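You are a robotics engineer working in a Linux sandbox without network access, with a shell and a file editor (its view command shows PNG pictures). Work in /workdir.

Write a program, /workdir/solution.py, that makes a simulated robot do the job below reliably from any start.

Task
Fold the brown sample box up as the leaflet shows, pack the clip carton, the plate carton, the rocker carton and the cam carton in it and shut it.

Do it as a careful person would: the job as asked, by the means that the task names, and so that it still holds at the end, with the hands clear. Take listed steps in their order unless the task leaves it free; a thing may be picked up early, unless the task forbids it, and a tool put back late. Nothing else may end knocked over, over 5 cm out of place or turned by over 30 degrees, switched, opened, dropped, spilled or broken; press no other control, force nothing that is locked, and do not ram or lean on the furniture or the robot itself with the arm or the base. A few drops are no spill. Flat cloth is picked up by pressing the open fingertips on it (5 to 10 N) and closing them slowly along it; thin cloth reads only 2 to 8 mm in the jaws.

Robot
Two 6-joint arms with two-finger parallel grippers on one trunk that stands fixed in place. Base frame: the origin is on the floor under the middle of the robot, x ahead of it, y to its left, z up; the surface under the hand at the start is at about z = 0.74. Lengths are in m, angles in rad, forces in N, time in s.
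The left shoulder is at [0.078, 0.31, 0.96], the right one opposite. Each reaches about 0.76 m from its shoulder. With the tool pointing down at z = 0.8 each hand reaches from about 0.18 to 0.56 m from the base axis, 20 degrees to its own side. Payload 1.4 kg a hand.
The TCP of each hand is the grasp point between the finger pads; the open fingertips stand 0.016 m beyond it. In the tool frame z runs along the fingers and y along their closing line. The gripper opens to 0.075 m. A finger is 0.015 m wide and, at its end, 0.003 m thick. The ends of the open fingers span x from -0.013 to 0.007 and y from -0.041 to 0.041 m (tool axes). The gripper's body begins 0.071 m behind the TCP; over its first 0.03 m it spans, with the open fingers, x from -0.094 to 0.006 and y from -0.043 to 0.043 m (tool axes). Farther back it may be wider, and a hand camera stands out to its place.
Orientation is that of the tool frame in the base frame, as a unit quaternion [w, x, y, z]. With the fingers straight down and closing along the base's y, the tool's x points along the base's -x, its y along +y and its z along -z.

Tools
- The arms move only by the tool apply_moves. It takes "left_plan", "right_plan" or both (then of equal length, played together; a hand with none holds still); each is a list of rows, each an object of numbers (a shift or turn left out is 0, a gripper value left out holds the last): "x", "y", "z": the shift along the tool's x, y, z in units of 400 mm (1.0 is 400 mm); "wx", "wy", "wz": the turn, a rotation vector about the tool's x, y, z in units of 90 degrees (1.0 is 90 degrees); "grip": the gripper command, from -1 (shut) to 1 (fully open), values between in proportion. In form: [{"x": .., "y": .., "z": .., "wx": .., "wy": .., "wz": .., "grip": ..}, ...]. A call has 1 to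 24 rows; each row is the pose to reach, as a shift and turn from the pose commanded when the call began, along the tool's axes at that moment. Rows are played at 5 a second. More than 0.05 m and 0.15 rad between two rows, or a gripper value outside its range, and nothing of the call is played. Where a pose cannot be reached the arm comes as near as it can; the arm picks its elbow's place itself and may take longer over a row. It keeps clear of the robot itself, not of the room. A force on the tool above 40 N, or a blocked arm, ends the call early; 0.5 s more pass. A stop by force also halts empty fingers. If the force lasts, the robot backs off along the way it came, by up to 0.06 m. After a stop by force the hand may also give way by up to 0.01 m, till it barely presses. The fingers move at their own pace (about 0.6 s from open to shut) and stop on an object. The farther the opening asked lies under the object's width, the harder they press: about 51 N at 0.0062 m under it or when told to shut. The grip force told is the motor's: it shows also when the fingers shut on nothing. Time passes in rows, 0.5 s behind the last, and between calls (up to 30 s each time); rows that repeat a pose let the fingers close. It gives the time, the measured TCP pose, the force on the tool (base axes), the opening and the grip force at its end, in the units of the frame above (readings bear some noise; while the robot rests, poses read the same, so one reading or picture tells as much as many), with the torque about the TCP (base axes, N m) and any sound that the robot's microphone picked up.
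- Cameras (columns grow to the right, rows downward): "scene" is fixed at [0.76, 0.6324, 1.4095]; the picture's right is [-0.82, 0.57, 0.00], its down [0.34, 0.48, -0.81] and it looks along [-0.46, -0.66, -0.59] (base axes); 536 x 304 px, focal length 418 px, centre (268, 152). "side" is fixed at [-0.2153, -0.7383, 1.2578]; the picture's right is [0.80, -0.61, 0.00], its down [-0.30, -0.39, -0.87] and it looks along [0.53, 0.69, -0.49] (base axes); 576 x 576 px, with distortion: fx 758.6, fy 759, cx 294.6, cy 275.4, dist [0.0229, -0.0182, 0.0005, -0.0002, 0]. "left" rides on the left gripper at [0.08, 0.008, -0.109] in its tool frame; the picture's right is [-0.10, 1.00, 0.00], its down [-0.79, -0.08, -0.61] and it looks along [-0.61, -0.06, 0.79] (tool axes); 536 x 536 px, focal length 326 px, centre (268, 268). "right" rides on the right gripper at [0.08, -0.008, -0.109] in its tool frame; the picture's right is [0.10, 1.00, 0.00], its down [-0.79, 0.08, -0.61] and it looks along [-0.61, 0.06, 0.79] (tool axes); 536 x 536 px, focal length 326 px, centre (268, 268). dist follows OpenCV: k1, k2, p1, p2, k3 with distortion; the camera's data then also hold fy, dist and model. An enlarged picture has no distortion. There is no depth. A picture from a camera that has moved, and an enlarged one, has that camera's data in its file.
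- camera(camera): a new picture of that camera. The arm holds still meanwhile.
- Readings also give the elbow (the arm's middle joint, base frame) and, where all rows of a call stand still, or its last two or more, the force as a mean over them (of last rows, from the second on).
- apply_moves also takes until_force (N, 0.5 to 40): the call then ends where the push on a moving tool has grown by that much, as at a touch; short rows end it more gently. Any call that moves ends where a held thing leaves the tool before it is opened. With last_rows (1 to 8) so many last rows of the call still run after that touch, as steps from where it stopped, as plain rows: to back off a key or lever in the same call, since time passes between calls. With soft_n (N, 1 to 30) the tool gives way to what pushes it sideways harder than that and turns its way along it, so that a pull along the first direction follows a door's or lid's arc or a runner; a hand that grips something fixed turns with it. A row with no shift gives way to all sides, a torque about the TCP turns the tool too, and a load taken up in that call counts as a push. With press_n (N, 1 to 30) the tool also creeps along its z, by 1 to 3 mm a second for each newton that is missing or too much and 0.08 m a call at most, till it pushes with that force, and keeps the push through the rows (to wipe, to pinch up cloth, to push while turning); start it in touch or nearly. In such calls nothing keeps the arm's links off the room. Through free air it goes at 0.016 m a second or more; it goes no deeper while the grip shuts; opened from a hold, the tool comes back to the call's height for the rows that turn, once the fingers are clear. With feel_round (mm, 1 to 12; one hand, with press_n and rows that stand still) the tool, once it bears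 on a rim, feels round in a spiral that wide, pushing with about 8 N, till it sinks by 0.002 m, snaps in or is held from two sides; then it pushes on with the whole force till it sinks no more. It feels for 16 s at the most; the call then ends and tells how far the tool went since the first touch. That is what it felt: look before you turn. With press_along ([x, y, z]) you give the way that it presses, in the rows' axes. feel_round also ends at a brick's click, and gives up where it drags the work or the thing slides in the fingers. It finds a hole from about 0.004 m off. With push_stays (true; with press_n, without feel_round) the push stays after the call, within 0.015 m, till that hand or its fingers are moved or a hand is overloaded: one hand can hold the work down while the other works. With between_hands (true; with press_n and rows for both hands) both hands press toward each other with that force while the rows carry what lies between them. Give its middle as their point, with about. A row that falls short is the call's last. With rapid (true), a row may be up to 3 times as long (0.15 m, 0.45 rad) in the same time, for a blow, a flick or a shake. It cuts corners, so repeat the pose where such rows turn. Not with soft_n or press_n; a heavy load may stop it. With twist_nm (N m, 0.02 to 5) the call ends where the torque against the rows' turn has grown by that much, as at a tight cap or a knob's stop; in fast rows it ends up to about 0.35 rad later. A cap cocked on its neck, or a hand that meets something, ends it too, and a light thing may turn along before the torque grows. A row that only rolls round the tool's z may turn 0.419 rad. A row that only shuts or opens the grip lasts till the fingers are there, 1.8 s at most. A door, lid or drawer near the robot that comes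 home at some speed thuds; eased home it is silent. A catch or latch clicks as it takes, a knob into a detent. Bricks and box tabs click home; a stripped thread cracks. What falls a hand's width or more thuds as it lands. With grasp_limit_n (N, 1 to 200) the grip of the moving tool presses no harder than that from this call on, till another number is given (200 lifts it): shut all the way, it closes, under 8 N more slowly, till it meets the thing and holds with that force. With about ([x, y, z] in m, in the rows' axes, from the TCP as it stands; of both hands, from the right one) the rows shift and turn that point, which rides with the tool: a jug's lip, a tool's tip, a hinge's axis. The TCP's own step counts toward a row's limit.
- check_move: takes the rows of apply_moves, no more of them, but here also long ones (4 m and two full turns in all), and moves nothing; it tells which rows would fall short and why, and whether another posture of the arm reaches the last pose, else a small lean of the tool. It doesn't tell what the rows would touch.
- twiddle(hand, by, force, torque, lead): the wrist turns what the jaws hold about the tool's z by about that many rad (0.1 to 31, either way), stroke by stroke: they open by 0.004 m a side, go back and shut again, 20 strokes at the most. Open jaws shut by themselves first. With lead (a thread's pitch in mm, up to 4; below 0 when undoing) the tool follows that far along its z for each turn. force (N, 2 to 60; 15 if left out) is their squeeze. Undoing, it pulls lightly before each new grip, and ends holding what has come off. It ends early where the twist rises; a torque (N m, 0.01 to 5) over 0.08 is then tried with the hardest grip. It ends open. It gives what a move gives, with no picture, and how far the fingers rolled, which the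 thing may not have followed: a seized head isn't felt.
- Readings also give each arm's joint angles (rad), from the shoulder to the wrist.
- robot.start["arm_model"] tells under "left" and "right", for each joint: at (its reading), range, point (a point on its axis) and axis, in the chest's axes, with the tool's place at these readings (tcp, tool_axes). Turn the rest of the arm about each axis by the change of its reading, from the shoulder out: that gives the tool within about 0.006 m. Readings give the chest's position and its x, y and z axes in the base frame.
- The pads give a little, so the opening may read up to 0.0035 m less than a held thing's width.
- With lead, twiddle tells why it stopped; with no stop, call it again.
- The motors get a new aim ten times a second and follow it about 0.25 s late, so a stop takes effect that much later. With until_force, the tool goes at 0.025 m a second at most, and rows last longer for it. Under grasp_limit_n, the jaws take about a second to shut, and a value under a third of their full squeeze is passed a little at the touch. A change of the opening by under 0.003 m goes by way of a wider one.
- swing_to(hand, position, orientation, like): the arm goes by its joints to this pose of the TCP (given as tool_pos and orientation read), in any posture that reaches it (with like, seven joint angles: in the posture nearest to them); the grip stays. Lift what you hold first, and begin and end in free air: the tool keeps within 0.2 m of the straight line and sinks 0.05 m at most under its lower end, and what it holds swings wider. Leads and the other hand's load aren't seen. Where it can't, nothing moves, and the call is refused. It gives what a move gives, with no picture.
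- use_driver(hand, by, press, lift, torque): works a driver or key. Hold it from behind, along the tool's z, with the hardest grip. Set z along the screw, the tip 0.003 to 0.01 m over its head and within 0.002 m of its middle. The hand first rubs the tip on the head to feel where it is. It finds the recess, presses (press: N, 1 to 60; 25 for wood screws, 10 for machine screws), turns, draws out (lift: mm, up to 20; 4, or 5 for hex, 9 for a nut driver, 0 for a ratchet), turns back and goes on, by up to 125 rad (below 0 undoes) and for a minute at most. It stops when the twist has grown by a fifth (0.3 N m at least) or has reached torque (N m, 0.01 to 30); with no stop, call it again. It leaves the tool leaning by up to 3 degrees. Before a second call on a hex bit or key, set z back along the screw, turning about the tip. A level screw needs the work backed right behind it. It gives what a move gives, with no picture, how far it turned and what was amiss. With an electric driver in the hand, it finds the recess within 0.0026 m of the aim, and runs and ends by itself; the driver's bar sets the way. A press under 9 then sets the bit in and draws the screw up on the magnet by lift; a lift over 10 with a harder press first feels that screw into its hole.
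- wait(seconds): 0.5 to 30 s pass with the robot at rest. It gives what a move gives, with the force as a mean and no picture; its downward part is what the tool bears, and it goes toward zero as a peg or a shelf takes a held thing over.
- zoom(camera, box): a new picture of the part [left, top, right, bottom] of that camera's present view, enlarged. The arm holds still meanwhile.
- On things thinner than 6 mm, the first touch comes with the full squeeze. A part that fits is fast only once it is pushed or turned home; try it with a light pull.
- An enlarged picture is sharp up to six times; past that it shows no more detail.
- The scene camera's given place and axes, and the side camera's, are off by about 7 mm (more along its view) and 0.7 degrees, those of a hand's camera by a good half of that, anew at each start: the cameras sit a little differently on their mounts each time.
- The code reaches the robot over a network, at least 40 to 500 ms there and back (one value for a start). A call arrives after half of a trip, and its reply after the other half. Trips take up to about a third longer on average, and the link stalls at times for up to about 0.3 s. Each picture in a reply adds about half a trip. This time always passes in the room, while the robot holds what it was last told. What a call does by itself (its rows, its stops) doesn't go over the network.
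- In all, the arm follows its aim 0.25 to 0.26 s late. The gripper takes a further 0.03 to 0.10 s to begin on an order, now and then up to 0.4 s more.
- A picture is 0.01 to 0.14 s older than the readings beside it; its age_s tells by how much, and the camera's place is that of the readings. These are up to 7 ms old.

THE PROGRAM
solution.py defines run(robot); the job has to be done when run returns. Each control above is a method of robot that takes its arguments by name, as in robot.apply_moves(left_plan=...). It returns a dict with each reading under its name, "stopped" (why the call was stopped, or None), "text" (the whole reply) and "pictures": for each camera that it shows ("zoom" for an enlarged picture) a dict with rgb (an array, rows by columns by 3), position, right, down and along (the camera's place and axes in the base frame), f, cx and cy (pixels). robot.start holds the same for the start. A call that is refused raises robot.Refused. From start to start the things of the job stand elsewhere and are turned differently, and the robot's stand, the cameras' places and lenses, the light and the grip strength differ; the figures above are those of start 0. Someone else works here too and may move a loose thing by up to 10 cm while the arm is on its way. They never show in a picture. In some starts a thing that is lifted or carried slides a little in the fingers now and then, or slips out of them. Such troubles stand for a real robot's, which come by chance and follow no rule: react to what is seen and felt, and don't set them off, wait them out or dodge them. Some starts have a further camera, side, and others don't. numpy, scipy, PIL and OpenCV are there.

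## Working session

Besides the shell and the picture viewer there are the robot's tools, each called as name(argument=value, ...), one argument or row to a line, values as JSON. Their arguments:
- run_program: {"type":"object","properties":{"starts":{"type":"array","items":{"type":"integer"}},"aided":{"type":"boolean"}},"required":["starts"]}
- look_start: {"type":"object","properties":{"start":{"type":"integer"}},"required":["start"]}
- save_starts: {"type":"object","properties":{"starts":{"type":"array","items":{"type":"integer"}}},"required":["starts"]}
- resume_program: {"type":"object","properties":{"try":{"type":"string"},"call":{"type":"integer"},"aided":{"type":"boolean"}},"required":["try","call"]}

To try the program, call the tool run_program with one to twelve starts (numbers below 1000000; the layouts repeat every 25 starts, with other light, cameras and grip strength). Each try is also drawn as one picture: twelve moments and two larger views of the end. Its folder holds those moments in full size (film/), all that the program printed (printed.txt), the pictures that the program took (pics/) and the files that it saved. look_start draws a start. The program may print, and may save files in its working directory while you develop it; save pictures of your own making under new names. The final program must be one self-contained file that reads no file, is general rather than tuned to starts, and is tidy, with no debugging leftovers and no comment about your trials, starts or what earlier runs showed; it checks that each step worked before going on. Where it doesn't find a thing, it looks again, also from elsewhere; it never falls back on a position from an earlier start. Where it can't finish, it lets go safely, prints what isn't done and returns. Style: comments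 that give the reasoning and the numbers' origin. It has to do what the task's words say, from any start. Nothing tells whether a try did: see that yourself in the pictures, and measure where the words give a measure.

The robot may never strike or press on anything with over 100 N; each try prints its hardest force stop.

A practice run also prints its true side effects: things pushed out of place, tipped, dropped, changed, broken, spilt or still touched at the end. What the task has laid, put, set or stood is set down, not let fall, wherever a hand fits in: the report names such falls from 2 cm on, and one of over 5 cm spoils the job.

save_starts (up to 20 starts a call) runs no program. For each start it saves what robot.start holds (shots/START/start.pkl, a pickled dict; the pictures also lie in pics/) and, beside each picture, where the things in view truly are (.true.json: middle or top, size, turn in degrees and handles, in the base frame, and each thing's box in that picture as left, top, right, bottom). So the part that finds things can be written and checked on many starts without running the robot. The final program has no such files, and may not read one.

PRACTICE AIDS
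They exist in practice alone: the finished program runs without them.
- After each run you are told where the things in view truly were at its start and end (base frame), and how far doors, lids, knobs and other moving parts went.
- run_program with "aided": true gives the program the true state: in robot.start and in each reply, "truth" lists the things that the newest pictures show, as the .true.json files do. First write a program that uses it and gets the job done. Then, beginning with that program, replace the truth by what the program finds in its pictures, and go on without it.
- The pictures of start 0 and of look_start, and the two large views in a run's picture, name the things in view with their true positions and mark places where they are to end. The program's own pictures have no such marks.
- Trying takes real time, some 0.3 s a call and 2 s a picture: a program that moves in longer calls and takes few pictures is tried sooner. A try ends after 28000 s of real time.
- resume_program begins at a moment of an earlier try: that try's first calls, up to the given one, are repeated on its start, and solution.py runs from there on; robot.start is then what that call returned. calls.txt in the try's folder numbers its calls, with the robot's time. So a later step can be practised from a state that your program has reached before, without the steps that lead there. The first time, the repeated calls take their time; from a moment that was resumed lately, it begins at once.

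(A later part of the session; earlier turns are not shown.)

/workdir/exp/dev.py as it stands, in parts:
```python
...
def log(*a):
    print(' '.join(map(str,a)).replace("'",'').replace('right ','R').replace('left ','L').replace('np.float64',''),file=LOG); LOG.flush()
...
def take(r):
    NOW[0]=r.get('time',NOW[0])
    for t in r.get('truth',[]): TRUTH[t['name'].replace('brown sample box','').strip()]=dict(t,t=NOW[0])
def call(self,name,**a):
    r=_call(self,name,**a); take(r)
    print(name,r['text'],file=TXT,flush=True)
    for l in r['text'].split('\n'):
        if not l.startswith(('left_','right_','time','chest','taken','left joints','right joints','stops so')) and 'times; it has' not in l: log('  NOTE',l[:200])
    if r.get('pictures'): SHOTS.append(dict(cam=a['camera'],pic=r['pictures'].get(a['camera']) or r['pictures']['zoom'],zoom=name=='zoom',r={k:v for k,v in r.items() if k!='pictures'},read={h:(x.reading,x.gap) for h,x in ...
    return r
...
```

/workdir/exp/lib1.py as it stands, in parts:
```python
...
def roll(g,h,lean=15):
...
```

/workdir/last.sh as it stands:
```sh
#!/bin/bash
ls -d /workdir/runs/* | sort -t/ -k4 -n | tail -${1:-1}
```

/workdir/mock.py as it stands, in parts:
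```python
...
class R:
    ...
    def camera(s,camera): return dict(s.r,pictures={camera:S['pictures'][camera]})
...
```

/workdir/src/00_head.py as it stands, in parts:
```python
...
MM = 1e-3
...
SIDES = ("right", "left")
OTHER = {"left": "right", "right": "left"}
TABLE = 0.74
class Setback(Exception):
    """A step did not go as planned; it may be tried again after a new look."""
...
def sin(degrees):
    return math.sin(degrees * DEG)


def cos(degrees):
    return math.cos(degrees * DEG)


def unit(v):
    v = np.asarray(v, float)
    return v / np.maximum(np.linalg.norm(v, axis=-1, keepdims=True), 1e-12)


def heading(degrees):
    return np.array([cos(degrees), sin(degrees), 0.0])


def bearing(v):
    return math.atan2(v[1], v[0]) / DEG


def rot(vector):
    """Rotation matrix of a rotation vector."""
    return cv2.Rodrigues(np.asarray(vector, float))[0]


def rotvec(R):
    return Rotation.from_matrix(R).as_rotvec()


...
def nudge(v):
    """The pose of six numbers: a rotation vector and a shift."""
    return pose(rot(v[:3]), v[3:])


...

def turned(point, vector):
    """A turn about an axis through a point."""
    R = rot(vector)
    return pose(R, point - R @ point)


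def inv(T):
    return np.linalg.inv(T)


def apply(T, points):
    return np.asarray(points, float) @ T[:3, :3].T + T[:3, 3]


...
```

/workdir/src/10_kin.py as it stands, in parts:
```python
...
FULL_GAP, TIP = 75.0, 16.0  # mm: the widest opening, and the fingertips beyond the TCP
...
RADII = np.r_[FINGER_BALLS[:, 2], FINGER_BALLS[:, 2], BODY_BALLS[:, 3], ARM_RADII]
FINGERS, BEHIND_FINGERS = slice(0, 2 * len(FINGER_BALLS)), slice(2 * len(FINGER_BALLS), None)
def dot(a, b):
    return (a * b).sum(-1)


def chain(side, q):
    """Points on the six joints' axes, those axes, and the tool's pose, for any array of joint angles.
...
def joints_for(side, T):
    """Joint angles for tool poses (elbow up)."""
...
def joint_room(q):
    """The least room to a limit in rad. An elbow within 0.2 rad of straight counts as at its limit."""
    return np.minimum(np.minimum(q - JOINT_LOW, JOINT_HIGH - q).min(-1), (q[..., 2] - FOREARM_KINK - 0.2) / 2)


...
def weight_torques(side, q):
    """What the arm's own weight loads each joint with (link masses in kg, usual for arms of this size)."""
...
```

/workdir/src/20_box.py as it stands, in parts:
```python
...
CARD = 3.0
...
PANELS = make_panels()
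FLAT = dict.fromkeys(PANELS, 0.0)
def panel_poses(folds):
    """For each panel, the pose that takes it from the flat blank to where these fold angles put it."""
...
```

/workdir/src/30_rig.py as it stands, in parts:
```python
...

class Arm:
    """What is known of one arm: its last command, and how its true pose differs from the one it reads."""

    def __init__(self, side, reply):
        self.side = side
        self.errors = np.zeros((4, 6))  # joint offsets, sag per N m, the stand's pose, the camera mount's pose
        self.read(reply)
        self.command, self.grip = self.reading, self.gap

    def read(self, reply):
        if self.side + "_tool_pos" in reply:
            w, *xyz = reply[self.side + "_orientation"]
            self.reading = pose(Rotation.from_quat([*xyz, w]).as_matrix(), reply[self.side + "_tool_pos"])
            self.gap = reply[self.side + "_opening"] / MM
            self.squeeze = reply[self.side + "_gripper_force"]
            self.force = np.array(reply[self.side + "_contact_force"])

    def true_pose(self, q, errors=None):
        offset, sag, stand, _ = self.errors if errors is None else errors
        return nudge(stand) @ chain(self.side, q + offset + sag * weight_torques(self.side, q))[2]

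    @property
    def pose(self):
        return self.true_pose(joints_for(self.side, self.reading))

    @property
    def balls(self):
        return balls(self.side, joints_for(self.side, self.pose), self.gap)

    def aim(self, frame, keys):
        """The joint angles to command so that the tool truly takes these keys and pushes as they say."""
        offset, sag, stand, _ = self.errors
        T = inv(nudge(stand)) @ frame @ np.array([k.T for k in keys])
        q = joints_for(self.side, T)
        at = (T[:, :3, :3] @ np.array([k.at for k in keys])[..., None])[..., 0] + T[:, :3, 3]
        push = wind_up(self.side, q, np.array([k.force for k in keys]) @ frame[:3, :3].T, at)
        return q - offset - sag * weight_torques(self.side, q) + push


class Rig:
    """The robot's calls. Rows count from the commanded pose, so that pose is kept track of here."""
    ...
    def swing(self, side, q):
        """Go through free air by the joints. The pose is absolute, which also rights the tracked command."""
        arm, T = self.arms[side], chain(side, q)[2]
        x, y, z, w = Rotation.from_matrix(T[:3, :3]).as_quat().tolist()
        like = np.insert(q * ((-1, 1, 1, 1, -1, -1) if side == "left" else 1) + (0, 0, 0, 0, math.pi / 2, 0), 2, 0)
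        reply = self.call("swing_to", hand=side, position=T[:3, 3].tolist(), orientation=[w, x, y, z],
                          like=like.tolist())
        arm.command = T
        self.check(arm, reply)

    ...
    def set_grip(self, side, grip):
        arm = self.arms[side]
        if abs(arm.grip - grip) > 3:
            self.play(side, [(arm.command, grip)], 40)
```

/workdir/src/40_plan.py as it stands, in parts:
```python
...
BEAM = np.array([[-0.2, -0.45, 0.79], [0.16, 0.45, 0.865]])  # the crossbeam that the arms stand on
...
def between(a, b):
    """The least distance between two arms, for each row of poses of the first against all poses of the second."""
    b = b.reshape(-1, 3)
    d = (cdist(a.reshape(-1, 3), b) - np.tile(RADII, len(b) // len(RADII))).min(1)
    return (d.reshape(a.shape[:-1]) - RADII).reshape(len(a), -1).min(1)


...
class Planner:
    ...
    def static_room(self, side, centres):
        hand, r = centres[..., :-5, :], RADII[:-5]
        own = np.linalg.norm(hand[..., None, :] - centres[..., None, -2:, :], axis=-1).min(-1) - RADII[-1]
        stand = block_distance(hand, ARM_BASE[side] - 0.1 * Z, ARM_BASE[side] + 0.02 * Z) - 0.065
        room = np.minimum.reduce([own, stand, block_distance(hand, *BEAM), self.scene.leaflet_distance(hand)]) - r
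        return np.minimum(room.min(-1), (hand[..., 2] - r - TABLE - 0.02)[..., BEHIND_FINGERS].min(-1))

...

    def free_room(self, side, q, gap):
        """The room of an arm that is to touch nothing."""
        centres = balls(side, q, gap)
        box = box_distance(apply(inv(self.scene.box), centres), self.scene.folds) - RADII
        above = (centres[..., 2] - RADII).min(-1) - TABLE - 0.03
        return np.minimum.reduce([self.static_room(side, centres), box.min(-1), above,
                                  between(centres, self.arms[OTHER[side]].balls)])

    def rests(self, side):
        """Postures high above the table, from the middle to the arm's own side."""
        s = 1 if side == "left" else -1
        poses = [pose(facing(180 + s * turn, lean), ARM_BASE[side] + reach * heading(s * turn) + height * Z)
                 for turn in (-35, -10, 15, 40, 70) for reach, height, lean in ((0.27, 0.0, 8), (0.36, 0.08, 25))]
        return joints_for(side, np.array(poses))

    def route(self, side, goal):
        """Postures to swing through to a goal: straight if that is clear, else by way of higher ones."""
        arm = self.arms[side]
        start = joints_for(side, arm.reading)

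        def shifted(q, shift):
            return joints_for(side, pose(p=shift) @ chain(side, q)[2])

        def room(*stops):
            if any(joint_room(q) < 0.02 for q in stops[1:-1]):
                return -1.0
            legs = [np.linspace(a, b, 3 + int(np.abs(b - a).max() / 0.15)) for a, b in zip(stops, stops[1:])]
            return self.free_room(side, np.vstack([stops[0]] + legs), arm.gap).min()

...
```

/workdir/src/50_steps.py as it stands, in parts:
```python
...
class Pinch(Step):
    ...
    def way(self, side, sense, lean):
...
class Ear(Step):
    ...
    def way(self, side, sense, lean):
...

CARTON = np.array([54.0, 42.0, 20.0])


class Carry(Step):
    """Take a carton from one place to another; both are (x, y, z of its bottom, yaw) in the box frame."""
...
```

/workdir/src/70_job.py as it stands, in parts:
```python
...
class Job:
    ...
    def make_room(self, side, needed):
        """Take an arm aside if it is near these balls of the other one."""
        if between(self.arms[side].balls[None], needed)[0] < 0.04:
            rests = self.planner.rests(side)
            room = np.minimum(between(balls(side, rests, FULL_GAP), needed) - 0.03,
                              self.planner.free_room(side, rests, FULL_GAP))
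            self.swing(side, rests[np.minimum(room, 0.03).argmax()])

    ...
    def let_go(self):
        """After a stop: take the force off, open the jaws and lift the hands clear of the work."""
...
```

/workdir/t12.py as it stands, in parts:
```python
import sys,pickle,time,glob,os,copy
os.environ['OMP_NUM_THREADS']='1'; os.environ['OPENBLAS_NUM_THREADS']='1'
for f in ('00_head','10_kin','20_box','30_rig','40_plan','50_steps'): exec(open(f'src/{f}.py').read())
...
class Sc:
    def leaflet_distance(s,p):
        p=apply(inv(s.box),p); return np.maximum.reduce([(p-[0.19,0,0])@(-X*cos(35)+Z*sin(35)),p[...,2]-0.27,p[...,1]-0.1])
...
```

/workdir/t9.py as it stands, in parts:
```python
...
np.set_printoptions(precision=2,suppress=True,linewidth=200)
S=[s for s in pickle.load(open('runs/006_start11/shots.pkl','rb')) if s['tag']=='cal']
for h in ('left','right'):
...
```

View /workdir/v/m.png

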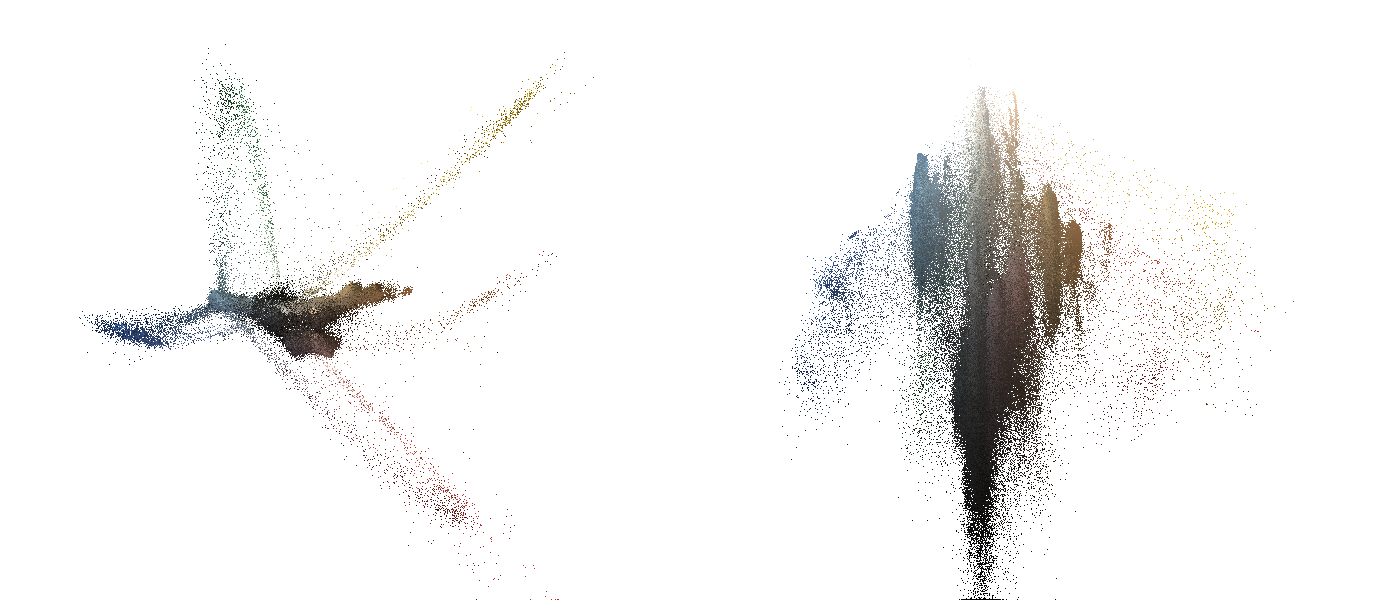

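```bash
cd /workdir && python3 - <<'E'
s=open('src/30_rig.py').read()
a=s.index('class Arm:'); b=s.index('    def aim(self')
s=s[:a]+'''class Arm:
    """What is known of one arm: its last command, and how its true pose differs from the one it reads."""

    def __init__(self, side, start):
        self.side = side
        # The readings count some of the left arm's joints the other way, and have a dummy in third place.
        self.signs = np.array((-1, 1, 1, 1, -1, -1) if side == "left" else (1,) * 6)
        self.zeros = np.array((0, 0, 0, 0, math.pi / 2, 0))
        self.errors = np.zeros((4, 6))  # joint offsets, sag per N m, the stand's pose, the camera mount's pose
        self.read(start)
        self.command, self.grip = self.reading, self.gap
        picture = start["pictures"][side]
        axes = rot(rotvec(np.array([picture["right"], picture["down"], picture["along"]]).T))
        self.mount = inv(self.reading) @ pose(axes, picture["position"])
        self.focal, self.centre = picture["f"], np.array([picture["cx"], picture["cy"]]) - 0.5

    def read(self, reply):
        if self.side + "_joint angles" in reply:
            self.q = (np.delete(reply[self.side + "_joint angles"], 2) - self.zeros) * self.signs
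            self.reading = chain(self.side, self.q)[2]
            self.gap = reply[self.side + "_opening"] / MM
            self.squeeze = reply[self.side + "_gripper_force"]
            self.force = np.array(reply[self.side + "_contact_force"])

    def true_pose(self, q):
        offset, sag, stand, _ = self.errors
        return nudge(stand) @ chain(self.side, q + offset + sag * weight_torques(self.side, q))[2]

    def camera_pose(self, q):
        return self.true_pose(q) @ self.mount @ nudge(self.errors[3])

    def project(self, camera, points):
        """Pixels and depths of points, seen from one pose of the hand's camera or from each of many."""
        local = (points - camera[..., None, :3, 3]) @ camera[..., :3, :3]
        return self.centre + self.focal * local[..., :2] / np.maximum(local[..., 2:], 0.01), local[..., 2]

    @property
    def pose(self):
        return self.true_pose(self.q)

    @property
    def balls(self):
        return balls(self.side, joints_for(self.side, self.pose), self.gap)

'''+s[b:]
s=s.replace('''        like = np.insert(q * ((-1, 1, 1, 1, -1, -1) if side == "left" else 1) + (0, 0, 0, 0, math.pi / 2, 0), 2, 0)
''','').replace('like=like.tolist())','like=np.insert(q * arm.signs + arm.zeros, 2, 0).tolist())')
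open('src/30_rig.py','w').write(s)
s=open('src/40_plan.py').read()
s=s.replace('start = joints_for(side, arm.reading)','start = arm.q').replace('self.scene.leaflet_distance(hand)','self.scene.ground.distance(hand)')
s=s.replace('for turn in (-35, -10, 15, 40, 70)','for turn in (-35, -10, 15, 38, 60)')
open('src/40_plan.py','w').write(s)
s=open('src/20_box.py').read()
s=s.rstrip('\n')+'''


def slab(outline, low, high):
    """The corners (m) of a plate with this outline (mm), first its lower face and then its upper one."""
    return np.array([np.c_[outline, np.full(len(outline), z)] for z in (low, high)]) * MM


SLABS = {name: slab(panel.outline, 0, CARD) for name, panel in PANELS.items()}


def edge_points(corners):
    """Points about 5 mm apart along a slab's edges, each with a second one a little farther along its edge."""
    pairs = []
    for a, b in zip(corners.reshape(-1, 3), np.roll(corners, -1, 1).reshape(-1, 3)):
        n = int(np.linalg.norm(b - a) / 0.005)
        pairs += [a + (i + 0.5) / n * (b - a) + np.outer((0, MM), unit(b - a)) for i in range(n)]
    return np.array(pairs)


EDGES = {name: edge_points(corners) for name, corners in SLABS.items()}


def folded(box, folds, points=SLABS):
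    """Each panel's corners, or other points of it, as they lie in the room."""
    return [apply(box @ T, points[name].reshape(-1, 3)) for name, T in panel_poses(folds).items()]


CARTON = np.array([54.0, 42.0, 20.0])
CARTON_CORNERS = slab(np.array([(1, 1), (1, -1), (-1, -1), (-1, 1)]) * CARTON[:2] / 2, 0, CARTON[2]).reshape(-1, 3)


'''
open('src/20_box.py','w').write(s)
s=open('src/50_steps.py').read().replace('CARTON = np.array([54.0, 42.0, 20.0])\n\n\n',''); open('src/50_steps.py','w').write(s)
E
cat > src/60_sight.py <<'E'
# ---------------------------------------------------------------- pictures

# Colours are told apart by two ratios that shade leaves alone: warm is ln(red / blue), and green is
# ln(green) less the mean of the other two. Both count from the blue table's, which takes a camera's cast out.
# Grey is then 0.35 warm and the card 0.8; the floor is as warm as the card, but 0.1 less green.
GREY = 0.35
FINGERTIP_ROW, PALM_ROW = 215, 380  # where the hand begins in its own camera's pictures


def ramp(values, low, high):
    return np.clip((values - low) / (high - low), 0, 1)


def sample(image, pixels):
    return ndimage.map_coordinates(image, [pixels[..., 1], pixels[..., 0]], order=1, output=np.float32)


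def fill(mask, pixels, value=1):
    """Paint the convex hull of some pixels."""
    hull = cv2.convexHull(np.clip(pixels * 16, -1e6, 1e6).round().astype(np.int32))
    cv2.fillConvexPoly(mask, hull, value, shift=4)


class View:
    """A picture from a hand's camera, with the joint angles at which it was taken."""

    def __init__(self, arm, other, picture):
        self.arm, self.q = arm, arm.q
        self.place()
        red, green, blue = cv2.split(np.log(cv2.GaussianBlur(picture["rgb"].astype(np.float32), (0, 0), 0.8) + 6))
        colours = np.array([red - blue, green - (red + blue) / 2, (red + green + blue) / 3])
        palm = np.median(colours[:, 440:500, 150:400], axis=(1, 2))
        table = np.abs(colours[0] - palm[0] + 0.42) < 0.2
        reference = np.median(colours[:, table], axis=1) if table.sum() > 5000 else palm + (-GREY, 0.04, 1)
        self.warm, self.green, self.light = colours - reference[:, None, None].astype(np.float32)
        self.free = self.unhidden(other)
        card = ramp(self.warm, 0.5, 0.65) * ramp(self.warm, 1.5, 1.3) * ramp(abs(self.green - 0.04), 0.12, 0.08)
        self.card = (2 * card - 1) * self.free

    def place(self):
        """Work out the camera's pose, by what is known of the arm's errors now."""
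        self.camera = self.arm.camera_pose(self.q)

    def pixels(self, points):
        return self.arm.project(self.camera, points)[0]

    def unhidden(self, other):
        """1 where the robot doesn't hide the table."""
        free, own = np.ones(self.warm.shape, np.uint8), self.arm.balls
        free[PALM_ROW:] = 0
        ring = np.array([heading(angle)[:2] for angle in range(0, 360, 30)])
        blots = [(own[finger], RADII[finger] + 0.004) for finger in np.arange(FINGERS.stop).reshape(2, -1)]
        blots += [(centre[None], radius + 0.015) for centre, radius in [*zip(other.balls, RADII), *zip(own[-6:], RADII[-6:])]]
        for centres, radii in blots:
            pixels, depths = self.arm.project(self.camera, centres)
            if depths.min() > 0.03:
                fill(free, (pixels[:, None] + (self.arm.focal * radii / depths)[:, None, None] * ring).reshape(-1, 2), 0)
        beam = np.array(list(itertools.product(*np.linspace(*BEAM, 12).T)))
        pixels, depths = self.arm.project(self.camera, beam)
        if depths.max() > 0.03:
            fill(free, pixels[depths > 0.03], 0)
        return free

    def silhouette(self, solids, fine=1):
        """A mask of some convex solids, with so many cells to a pixel."""
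        mask = np.zeros(np.multiply(self.free.shape, fine), np.uint8)
        for corners in solids:
            fill(mask, (self.pixels(corners) + 0.5) * fine - 0.5)
        return mask

    def covered(self, evidence, solids):
        """The sum of some evidence over what these solids would cover."""
        mask = self.silhouette(solids)
        return cv2.mean(evidence, mask)[0] * cv2.countNonZero(mask)

    def offset(self, solids, reach):
        """By how many pixels, up to reach, the card lies off these solids."""
        padded = np.pad(self.card[::2, ::2], reach // 2)
        scores = cv2.matchTemplate(padded, self.silhouette(solids)[::2, ::2].astype(np.float32), cv2.TM_CCORR)
        return 2.0 * (np.array(cv2.minMaxLoc(scores)[3]) - reach // 2)

    def match(self, box, folds, reach, shift=0):
        """Find the box's outline against the table, within reach pixels of where it is expected.

        Returns which of the EDGES were found, the pixels where, and the outline's normals there.
        """
        pixels, ahead = np.moveaxis(self.pixels(np.vstack(folded(box, folds, EDGES))).reshape(-1, 2, 2), 1, 0)
        normals, mask = unit(ahead - pixels)[:, ::-1] * (1, -1), self.silhouette(folded(box, folds), 4)
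        beside = np.array([sample(mask, (pixels + 0.5 + d * normals) * 4 - 0.5) for d in (-5, -0.4, 0.4, 5)]) > 0.5
        outward = beside[:2].any(0).astype(int) - beside[2:].any(0)
        which = np.flatnonzero(outward)
        pixels, normals = pixels[which] + shift, normals[which] * outward[which, None]
        steps = np.arange(-reach - 4, reach + 4.1, 0.5)
        across = pixels[:, None] + steps[:, None] * normals[:, None]
        warm, card = sample(self.warm, across), sample(self.card, across)
        i = np.arange(8, len(steps) - 8)
        plain = (card[:, i - 8] > 0) & (card[:, i - 5] > 0) & (card[:, i + 8] < -0.9) & (warm[:, i + 8] < 0.25)
        crossing = plain & (warm[:, i] >= 0.45) & (warm[:, i + 1] < 0.45)
        found = np.flatnonzero(crossing.any(1))
        j = i[np.where(crossing, np.abs(steps[i]), np.inf).argmin(1)][found]
        distance = steps[j] + 0.5 * (warm[found, j] - 0.45) / (warm[found, j] - warm[found, j + 1])
        return which[found], pixels[found] + distance[:, None] * normals[found], normals[found]


def misfit(views, matches, box, folds):
    """How many pixels the box's outline lies off the places where it was found."""
    points = np.vstack(folded(box, folds, EDGES))[::2]
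    return np.concatenate([dot(view.pixels(points[which]) - pixels, normals)
                           for view, (which, pixels, normals) in zip(views, matches)])


def adjust(residuals, start, expected, spread, scale):
    """Robust least squares for numbers that are known beforehand to within a spread.

    Neighbouring edge points err alike, so about nine of them count as one measurement good to scale pixels.
    """
    x = (start - expected) / spread
    for _ in range(2):
        r = residuals(expected + x * spread)
        J = np.array([(residuals(expected + (x + step) * spread) - r) / 0.01 for step in 0.01 * np.eye(len(x))]).T
        change = np.zeros(len(x))
        for width in scale * np.array((8, 4, 2, 1.5, 1.5, 1.5)):
            weighted = J.T / (1 + ((r + J @ change) / width) ** 2) / (9 * scale ** 2)
            change = -np.linalg.solve(weighted @ J + np.eye(len(x)), weighted @ r + x)
        x = x + change
    return expected + x * spread


# How large an arm's errors are likely to be (see Arm.errors); the wrist's joints are the soft ones.
LIKELY_ERRORS = np.array([[0.015] * 3 + [0.04] * 3, [0.002] * 3 + [0.025] * 3, [0.005] * 6, [0.008] * 3 + [0.004] * 3])


def calibrate(arms, views, matches, box, scale):
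    """Fit both arms' errors and the flat blank's place to its outline in many views. Returns that place."""
    def residuals(numbers):
        for arm, errors in zip(arms.values(), numbers[3:].reshape(2, 4, 6)):
            arm.errors = errors
        for view in views:
            view.place()
        return misfit(views, matches, on_table(*numbers[:3]), FLAT)

    start = np.r_[place_of(box), np.ravel([arm.errors for arm in arms.values()])]
    best = adjust(residuals, start, np.r_[start[:3], np.zeros(48)], np.r_[0.05, 0.05, 10, np.tile(LIKELY_ERRORS.ravel(), 2)], scale)
    residuals(best)
    return on_table(*best[:3])


# ---------------------------------------------------------------- the table from above

CELL, CORNER = 0.005, np.array([-0.2, -0.9])
CELLS = np.moveaxis(np.indices((260, 370)), 0, -1) * CELL + CORNER


def from_above(views, image_of, height=0.0):
    """Each view's image of a level plane, as a map of CELLS, and where the view has that plane in clear sight."""
    points = np.c_[CELLS.reshape(-1, 2), np.full(CELLS.size // 2, TABLE + height)]
    maps, seen = [], []
    for view in views:
        pixels, depths = view.arm.project(view.camera, points)
        steep = (unit(view.camera[:3, 3] - points)[:, 2] > 0.45) & (depths > 0.05)
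        seen.append((sample(view.free, pixels) > 0.99) & steep)
        maps.append(sample(image_of(view).astype(np.float32), pixels) * seen[-1])
    return np.reshape(maps, (-1, *CELLS.shape[:2])), np.reshape(seen, (-1, *CELLS.shape[:2]))


def cells_of(points):
    """Where points lie in such a map, as its column and row."""
    return ((points[..., :2] - CORNER) / CELL)[..., ::-1]


def footprint(solids):
    mask = np.zeros(CELLS.shape[:2], np.uint8)
    for corners in solids:
        fill(mask, cells_of(corners))
    return mask > 0


def distance_to(mask):
    return ndimage.distance_transform_edt(~mask) * CELL


def find_box(views, folds, yaws):
    """Where the box's shape covers the most card, and the share of that shape which is seen to be card."""
    maps, seen = from_above(views, lambda view: view.card, 0.005)
    card, best = (maps.sum(0) / np.maximum(seen.sum(0), 1)).astype(np.float32), (-1, None)
    for yaw in yaws:
        shape = footprint(folded(on_table(*CELLS[65, 65], yaw), folds))[:131, :131]
        rim = (distance_to(shape) < 0.02) & ~shape
        scores = cv2.filter2D(card, -1, shape - 0.5 * rim, borderType=cv2.BORDER_CONSTANT) / (shape.sum() + 0.5 * rim.sum())
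        if scores.max() > best[0]:
            best = scores.max(), on_table(*CELLS.reshape(-1, 2)[scores.argmax()], yaw)
    return best[::-1]


class Unknown:
    """Stands for the ground until it has been seen: anything ahead may be as tall as the leaflet."""

    @staticmethod
    def distance(points):
        return np.maximum(points[..., 2] - TABLE - Ground.LEAFLET_HEIGHT, 0.3 - points[..., 0])


class Ground:
    """The table's outline and the things on it that are to stay as they are."""

    LEAFLET_HEIGHT, LEAFLET_LEAN, CLUTTER_HEIGHT = 0.27, 33, 0.035

    def __init__(self, views, own_things):
        maps, seen = from_above(views, lambda view: (abs(view.warm) < 0.17) & (abs(view.green) < 0.07) & (view.light > -0.9))
        table = ndimage.binary_opening(maps.sum(0) > 0.25 * np.maximum(seen.sum(0), 2), iterations=2)
        patches, _ = ndimage.label(table)
        large = table & (np.bincount(patches.ravel())[patches] > 150)
        outline = footprint([CELLS[large]])
        self.inside = distance_to(~outline) - distance_to(outline)
        clear = table | (distance_to(footprint(own_things)) < 0.02)
        clutter = ndimage.binary_opening(~clear & (self.inside > 0.015) & (seen.sum(0) > 0))
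        self.to_clutter = distance_to(clutter)
        paper = from_above(views, lambda view: (abs(view.warm - 0.42) < 0.17) & (view.light > -0.3))[0]
        self.leaflets = self.find_leaflets(table, paper.sum(0) > 0.5 * np.maximum(seen.sum(0), 1))

    def find_leaflets(self, table, paper):
        """Frames and lengths of the leaflets' feet: long straight borders between table and paper."""
        paper = ndimage.binary_opening(ndimage.binary_closing(paper, iterations=2), iterations=2)
        patches, _ = ndimage.label(paper)
        paper &= np.bincount(patches.ravel())[patches] > 400
        border, leaflets = CELLS[paper & (distance_to(table) < 0.012) & (self.inside > 0.025)], []
        normals = np.array([heading(angle)[:2] for angle in range(-90, 90)])
        while len(border) > 50:
            offsets = np.sort(border @ normals.T, axis=0).T
            votes = np.array([np.searchsorted(row, row + 0.012) for row in offsets]) - np.arange(len(border))
            i, j = np.unravel_index(votes.argmax(), votes.shape)
            if votes[i, j] < 50:
                break
            foot = on_table(*normals[i] * offsets[i, j], i - 90)
            behind, along, _ = apply(inv(foot), np.c_[border, np.zeros(len(border))]).T
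            first, last = np.percentile(along[abs(behind - 0.006) < 0.008], (0, 100))
            leaflets.append((foot @ pose(p=Y * (first + last) / 2), last - first))
            border = border[(behind < -0.02) | (along < first - 0.1) | (along > last + 0.1)]
        return leaflets

    def on_table(self, points):
        """How far points lie inside the table's outline."""
        return sample(self.inside, cells_of(points))

    def distance(self, points):
        """How far points lie from the leaflets and the clutter."""
        distance = np.maximum(sample(self.to_clutter, cells_of(points)), points[..., 2] - TABLE - self.CLUTTER_HEIGHT)
        for foot, length in self.leaflets:
            x, y, z = np.moveaxis(apply(inv(foot), points), -1, 0)
            before = z * sin(self.LEAFLET_LEAN) - x * cos(self.LEAFLET_LEAN)
            distance = np.minimum(distance, np.maximum.reduce([before, abs(y) - length / 2 - 0.01, z - self.LEAFLET_HEIGHT]))
        return distance


E
cat > src/65_scene.py <<'E'
# ---------------------------------------------------------------- looking

def lookouts(arm):
    """Some thousand postures from which a hand's camera looks down at the table."""
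    low, high = (-1.3, -0.6, 0.6, math.pi - 1.1, -0.8, -1.9), (1.3, 1.3, 2.7, math.pi + 0.5, 0.8, 1.9)
    q = np.random.default_rng(0).uniform(low, high, (30000, 6))
    q[:, 3] -= q[:, 1] + q[:, 2]  # what was drawn is the hand's whole pitch
    x, _, z = chain(arm.side, q)[2][:, :3, 3].T
    return q[(joint_room(q) > 0.1) & (x > 0.2) & (z > TABLE + 0.1) & (z < TABLE + 0.42)]


class Scene:
    """What is known of the things on the table."""

    def __init__(self):
        self.ground, self.box, self.folds, self.cartons = Unknown, on_table(0.4, 0, 0), dict(FLAT), {}


class Eyes:
    """Takes the hands' cameras to where they see best, and keeps the scene up to date."""

    def __init__(self, mover):
        self.mover, self.arms, self.scene = mover, mover.arms, mover.scene
        self.lookouts = {side: lookouts(arm) for side, arm in self.arms.items()}

    def picture(self, side):
        picture = self.mover.rig.call("camera", camera=side)["pictures"][side]
        return View(self.arms[side], self.arms[OTHER[side]], picture)

    def in_sight(self, side, points):
        """For each lookout: which points it has in the clear part of its picture, and where its camera is."""
        arm = self.arms[side]
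        cameras = arm.camera_pose(self.lookouts[side])
        pixels, depths = arm.project(cameras, points)
        aside, row = abs(pixels[..., 0] - arm.centre[0]), pixels[..., 1]
        steep = unit(cameras[:, None, :3, 3] - points)[..., 2] > 0.5
        return (depths > 0.1) & (aside < 255) & (row > 12) & (row < FINGERTIP_ROW + aside / 4) & steep, cameras[:, :3, 3]

    def look_from(self, side, merits):
        """A view from the best lookout that the arm can get to."""
        postures = self.lookouts[side][np.argsort(-merits)[:1500]]
        postures = postures[self.mover.planner.free_room(side, postures, FULL_GAP, alone=True) > 0.025]
        for q in postures[:20]:
            try:
                self.mover.make_room(OTHER[side], balls(side, np.linspace(self.arms[side].q, q, 5)[1:], FULL_GAP))
                self.mover.swing(side, q)
                return self.picture(side)
            except Setback:
                self.mover.let_go()
        raise Setback(f"the {side} camera can't get a view")

    def survey(self):
        """Views that together cover all within reach."""
        spots = np.array([(x, y, TABLE) for x in np.arange(0.2, 0.9, 0.05) for y in np.arange(-0.7, 0.75, 0.05)])
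        spots = spots[np.hypot(spots[:, 0], np.maximum(abs(spots[:, 1]) - 0.25, 0)) < 0.87]
        views, wanted = [], np.ones(len(spots))
        for side in SIDES * 3:
            self.mover.rig.set_grip(side, 4)
            sight = self.in_sight(side, spots)[0]
            views.append(self.look_from(side, sight @ wanted))
            wanted *= 1 - 0.8 * sample(views[-1].free, views[-1].pixels(spots))
        return views

    def align(self, views, matches):
        """Take the newest views into the calibration, first roughly and then ever more finely."""
        scene, new = self.scene, views[len(matches):]
        for reach in (24, 12, 5, 3):
            shifts = [view.offset(folded(scene.box, FLAT), 80) if reach == 24 else 0 for view in new]
            found = [view.match(scene.box, FLAT, reach, shift) for view, shift in zip(new, shifts)]
            scene.box = calibrate(self.arms, views, matches + found, scene.box, reach / 6)
        matches += found

    def get_bearings(self):
        """Find the blank and the table, and learn the arms' errors from many views of the blank."""
        scene, views, matches = self.scene, self.survey(), []
        scene.box, share = find_box(views, FLAT, range(-180, 180, 6))
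        if share < 0.3:
            raise Setback("the blank is not in sight")
        self.align(views, matches)
        scene.ground = Ground(views, folded(scene.box, FLAT))
        rim = np.vstack(folded(scene.box, FLAT))[::3]
        for side in SIDES:
            sight, places = self.in_sight(side, rim[rim[:, 0] > 0.17])
            good = np.minimum(sight.mean(1), 0.6) * 20 - 10 * np.maximum(places[:, 2] - TABLE - 0.3, 0)
            for _ in range(10):
                # The less a posture is like the earlier ones, the more it tells.
                novelty = cdist(self.lookouts[side], [view.q for view in views if view.arm.side == side], "seuclidean",
                                V=self.lookouts[side].var(0)).min(1)
                views.append(self.look_from(side, good + novelty))
                self.align(views, matches)
        matches = [view.match(scene.box, FLAT, 3) for view in views]
        scene.box = calibrate(self.arms, views, matches, scene.box, 0.5)
        return views


E
cat >> src/00_head.py <<'E'
E
python3 - <<'E'
s=open('/workdir/src/00_head.py').read()
s=s.replace('''def turned(point''','''def place_of(T):
    return np.array([T[0, 3], T[1, 3], bearing(T[:, 0])])


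def turned(point''')
open('/workdir/src/00_head.py','w').write(s)
s=open('/workdir/src/40_plan.py').read()
s=s.replace('''    def free_room(self, side, q, gap):
        """The room of an arm that is to touch nothing."""''','''    def free_room(self, side, q, gap, alone=False):
        """The room of an arm that is to touch nothing; alone, if the other arm will make way."""''')
s=s.replace('''        return np.minimum.reduce([self.static_room(side, centres), box.min(-1), above,
                                  between(centres, self.arms[OTHER[side]].balls)])''','''        room = np.minimum.reduce([self.static_room(side, centres), box.min(-1), above])
        return room if alone else np.minimum(room, between(centres, self.arms[OTHER[side]].balls))''')
open('/workdir/src/40_plan.py','w').write(s)
E
cat > exp/s1.py <<'E'
def run(robot):
    take(robot.start); job=Job(robot); eyes=Eyes(job); t=time.time()
    try:
        views=eyes.get_bearings()
        m=[v.match(job.scene.box,FLAT,3) for v in views]
        log('box',place_of(job.scene.box),'n',[len(x[0]) for x in m],'res',[round(float(np.median(abs(misfit([v],[x],job.scene.box,FLAT)))),1) if len(x[0]) else 0 for v,x in zip(views,m)],time.time()-t)
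    except Setback as e: log('SETBACK',e)
    finally: pickle.dump(dict(start=robot.start,shots=SHOTS),open('shots.pkl','wb'))
E
./mk.sh src/*.py exp/dev.py exp/s1.py
```

```text
(no output)
```

run_program(
  starts=[22],
  aided=true,
)

```text
start 22: the program ran to its end; ended at 145 s after 67 calls; force stops 0; side effects: none; picture: runs/053_start22/film.png
truly, at the start (base frame, m): brown sample box middle [0.259, -0.196, 0.741], turned 143.0 degrees; clip carton middle [0.58, 0.009, 0.75], turned 39.0 degrees; brown sample box inside top [0.258, -0.197, 0.743], turned 143.0 degrees; plate carton middle [0.534, 0.145, 0.75], turned 163.0 degrees; rocker carton middle [0.461, 0.028, 0.75], turned -7.0 degrees; cam carton middle [0.389, 0.122, 0.75], turned 11.0 degrees; leaflet middle [0.476, -0.288, 0.873], turned -131.0 degrees; brown sample box left side middle [0.339, -0.255, 0.741], turned to 0.0 degrees (shut 90.0, open 0.0); brown sample box left front ear middle [0.399, -0.173, 0.741], turned to -0.0 degrees (shut 90.0, open 0.0); brown sample box front wall middle [0.318, -0.116, 0.741], turned to -0.0 degrees (shut 90.0, open 0.0); brown sample box left back ear middle [0.28, -0.334, 0.741], turned to 0.0 degrees (shut 90.0, open 0.0); brown sample box wall top middle [0.334, -0.095, 0.741], turned to -0.0 degrees (shut 90.0, open 0.0); brown sample box back wall middle [0.2, -0.275, 0.741], turned to -0.0 degrees (shut 90.0, open 0.0); brown sample box inner wall middle [0.349, -0.075, 0.741], turned to 0.0 degrees (shut 90.0, open 0.0); brown sample box right side middle [0.18, -0.137, 0.741], turned to 0.0 degrees (shut 90.0, open 0.0); brown sample box right front ear middle [0.24, -0.055, 0.741], turned to -0.0 degrees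 (shut 90.0, open 0.0)
truly, at the end (base frame, m): brown sample box middle [0.259, -0.196, 0.741], turned 143.0 degrees; clip carton middle [0.58, 0.009, 0.75], turned 39.0 degrees; brown sample box inside top [0.258, -0.197, 0.743], turned 143.0 degrees; plate carton middle [0.534, 0.145, 0.75], turned 163.0 degrees; rocker carton middle [0.461, 0.028, 0.75], turned -7.0 degrees; cam carton middle [0.389, 0.122, 0.75], turned 11.0 degrees; brown sample box inner wall middle [0.349, -0.075, 0.741], turned to 0.0 degrees (shut 90.0, open 0.0); brown sample box wall top middle [0.334, -0.095, 0.741], turned to 0.0 degrees (shut 90.0, open 0.0); brown sample box right front ear middle [0.24, -0.055, 0.741], turned to -0.0 degrees (shut 90.0, open 0.0); brown sample box front wall middle [0.318, -0.116, 0.741], turned to -0.0 degrees (shut 90.0, open 0.0); brown sample box left lid wing middle [0.214, -0.406, 0.741], turned to 0.0 degrees (shut 90.0, open 0.0); brown sample box left back ear middle [0.28, -0.334, 0.741], turned to 0.0 degrees (shut 90.0, open 0.0); brown sample box left front ear middle [0.399, -0.173, 0.741], turned to -0.0 degrees (shut 90.0, open 0.0); brown sample box right side middle [0.18, -0.137, 0.741], turned to 0.0 degrees (shut 90.0, open 0.0); brown sample box lid middle [0.144, -0.351, 0.741], turned to 0.0 degrees (shut 90.0, open 0.0); brown sample box lid flap middle [0.09, -0.423, 0.741], turned to 0.0 degrees (shut 90.0, open 0.0)
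truly, parts that move: brown sample box left side turns from 90 (shut) to 0 (open) degrees: 0 at the start, 0 to 0 on the way, 0 at the end; brown sample box left front ear turns from 90 (shut) to 0 (open) degrees: -0 at the start, -0 to -0 on the way, -0 at the end; brown sample box front wall turns from 90 (shut) to 0 (open) degrees: -0 at the start, -0 to -0 on the way, -0 at the end; brown sample box left back ear turns from 90 (shut) to 0 (open) degrees: 0 at the start, 0 to 0 on the way, 0 at the end; brown sample box wall top turns from 90 (shut) to 0 (open) degrees: -0 at the start, -0 to -0 on the way, 0 at the end; brown sample box back wall turns from 90 (shut) to 0 (open) degrees: -0 at the start, -0 to -0 on the way, -0 at the end; brown sample box inner wall turns from 90 (shut) to 0 (open) degrees: 0 at the start, 0 to 0 on the way, 0 at the end; brown sample box right side turns from 90 (shut) to 0 (open) degrees: 0 at the start, 0 to 0 on the way, 0 at the end
```

```bash
cd /workdir; cat $(./last.sh)/log.txt; cat mont.py
```

```text
box [  0.235  -0.194 -36.838] n [33, 117, 30, 24, 64, 162, 95, 90, 128, 57, 85, 53, 130, 88, 76, 200, 85, 101, 169, 207, 119, 147, 75, 148, 97, 53] res [0.6, 0.3, 0.6, 0.3, 0.1, 0.4, 0.2, 0.2, 0.9, 0.9, 0.3, 1.9, 0.3, 0.2, 0.5, 0.4, 0.5, 0.8, 0.5, 0.3, 0.5, 0.3, 0.2, 0.1, 0.2, 0.9] 150.3153200149536
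import sys,glob,cv2,numpy as np,os
d=sorted(glob.glob('runs/'+(sys.argv[1] if len(sys.argv)>1 and sys.argv[1]!='-' else '')+'*'),key=lambda s:int(s[5:].split('_')[0]))[-1]
pat=sys.argv[2] if len(sys.argv)>2 else ''
fs=[f for f in sorted(glob.glob(d+'/pics/*'+pat.replace('sq','zoom')+'.png')) if '/000_' not in f]
if pat=='sq': fs=[f for f in fs if (lambda s:abs(s[0]-s[1])<20)(cv2.imread(f).shape)]
fs=(eval('fs['+sys.argv[3]+']') if ':' in sys.argv[3] else [fs[int(i)] for i in sys.argv[3].split(',')]) if len(sys.argv)>3 else fs[-8:]
w=int(sys.argv[4]) if len(sys.argv)>4 else 330; n=min(len(fs),1340//w)
ims=[]
for f in fs:
    im=cv2.imread(f); im=cv2.resize(im,(w,im.shape[0]*w//im.shape[1]),interpolation=cv2.INTER_AREA); cv2.putText(im,os.path.basename(f)[:-4],(3,14),0,.5,(0,255,255),1); ims.append(im)
h=max(i.shape[0] for i in ims); ims=[np.pad(i,((0,h-i.shape[0]),(0,0),(0,0))) for i in ims]; ims+=[ims[0]*0]*(-len(ims)%n)
cv2.imwrite('v/m.png',np.vstack([np.hstack(ims[i:i+n]) for i in range(0,len(ims),n)])); print(d,len(fs))
```

```bash
cd /workdir && cat > off.py <<'E'
"""offline harness: rebuild views of a run"""
import os
os.environ['OMP_NUM_THREADS']='1'; os.environ['OPENBLAS_NUM_THREADS']='1'
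import sys,glob,pickle,time
for f in sorted(glob.glob('/workdir/src/*.py')): exec(compile(open(f).read(),f,'exec'))
np.set_printoptions(precision=3,suppress=True,linewidth=200)
def load(run):
    d=sorted(glob.glob(f'/workdir/runs/{run}*'))[-1]; D=pickle.load(open(d+'/shots.pkl','rb'))
    class R: start=D['start']
    job=Job(R); views=[]
    for s in D['shots']:
        if s['cam'] not in SIDES or s['zoom']: continue
        for h,a in job.arms.items(): a.reading,a.gap=s['read'][h]; a.q=joints_for(h,a.reading)
        v=View(job.arms[s['cam']],job.arms[OTHER[s['cam']]],s['pic']); v.rgb=s['pic']['rgb']; v.truth=s['truth']; v.t=s['t']; v.shot=s; views.append(v)
    return job,views,D
def draw(v,solids,pts=None,text=''):
    im=(v.rgb[...,::-1]*(0.5+0.5*v.free[...,None])).astype(np.uint8)[:400].copy()
    for c in solids: cv2.polylines(im,[(v.pixels(c[len(c)//2:])*16).astype(np.int32)],True,(0,255,255),1,cv2.LINE_AA,4)
    if pts is not None:
        for p in pts: cv2.circle(im,tuple(p.round().astype(int).tolist()),1,(0,0,255),-1)
    cv2.putText(im,text,(3,392),0,.7,(255,255,255),2); return im
def sheet(ims,n,w=None):
    if w: ims=[cv2.resize(i,(w,i.shape[0]*w//i.shape[1]),interpolation=cv2.INTER_AREA) for i in ims]
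    ims=ims+[ims[0]*0]*(-len(ims)%n); cv2.imwrite('/workdir/v/m.png',np.vstack([np.hstack(ims[i:i+n]) for i in range(0,len(ims),n)]))
E
cat > t14.py <<'E'
from off import *
job,views,D=load(sys.argv[1]); eyes=Eyes(job); sc=job.scene; t=time.time()
sc.box,share=find_box(views[:6],FLAT,range(-180,180,6)); print(place_of(sc.box),share,time.time()-t); M=[]
for n in range(6,len(views)+1):
    eyes.align(views[:n],M); print(n,place_of(sc.box),end=';')
print(time.time()-t)
for a in job.arms.values(): print(a.errors/LIKELY_ERRORS)
sheet([draw(v,folded(sc.box,FLAT),m[1],str(i)) for i,(v,m) in enumerate(zip(views,M))][:20],5,330)
E
python3 t14.py 053
```

```text
[  0.265  -0.215 -36.   ] 0.6299463244643437 0.7457664012908936
6 [  0.249  -0.195 -37.078];7 [  0.241  -0.196 -37.452];8 [  0.241  -0.197 -37.478];9 [  0.24   -0.198 -37.577];10 [  0.238  -0.197 -37.762];11 [  0.239  -0.199 -37.578];12 [  0.238  -0.198 -37.606];13 [  0.239  -0.197 -37.528];14 [  0.239  -0.197 -37.545];15 [  0.238  -0.197 -37.568];16 [  0.237  -0.2   -37.65 ];17 [  0.237  -0.197 -37.247];18 [  0.236  -0.197 -37.222];19 [  0.236  -0.196 -37.267];20 [  0.235  -0.197 -37.267];21 [  0.235  -0.196 -37.124];22 [  0.234  -0.195 -37.038];23 [  0.234  -0.195 -36.967];24 [  0.234  -0.194 -36.938];25 [  0.234  -0.195 -36.886];26 [  0.234  -0.195 -36.854];64.8607530593872
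[[-0.867 -0.168  0.686  2.119 -0.865 -0.021]
 [ 0.     0.503 -0.272  0.175 -0.175 -0.055]
 [ 0.953 -1.573 -0.017  0.787  0.61  -1.479]
 [-0.698  0.198  0.082  0.213  0.27  -0.608]]
[[-0.627 -1.27   1.369  0.339 -0.226  0.397]
 [ 0.     0.788 -0.149  0.517  1.396  1.138]
 [-0.573 -2.861  0.006 -0.821 -0.612 -0.6  ]
 [-0.694  0.576  0.396  0.458 -0.257 -0.7  ]]
```

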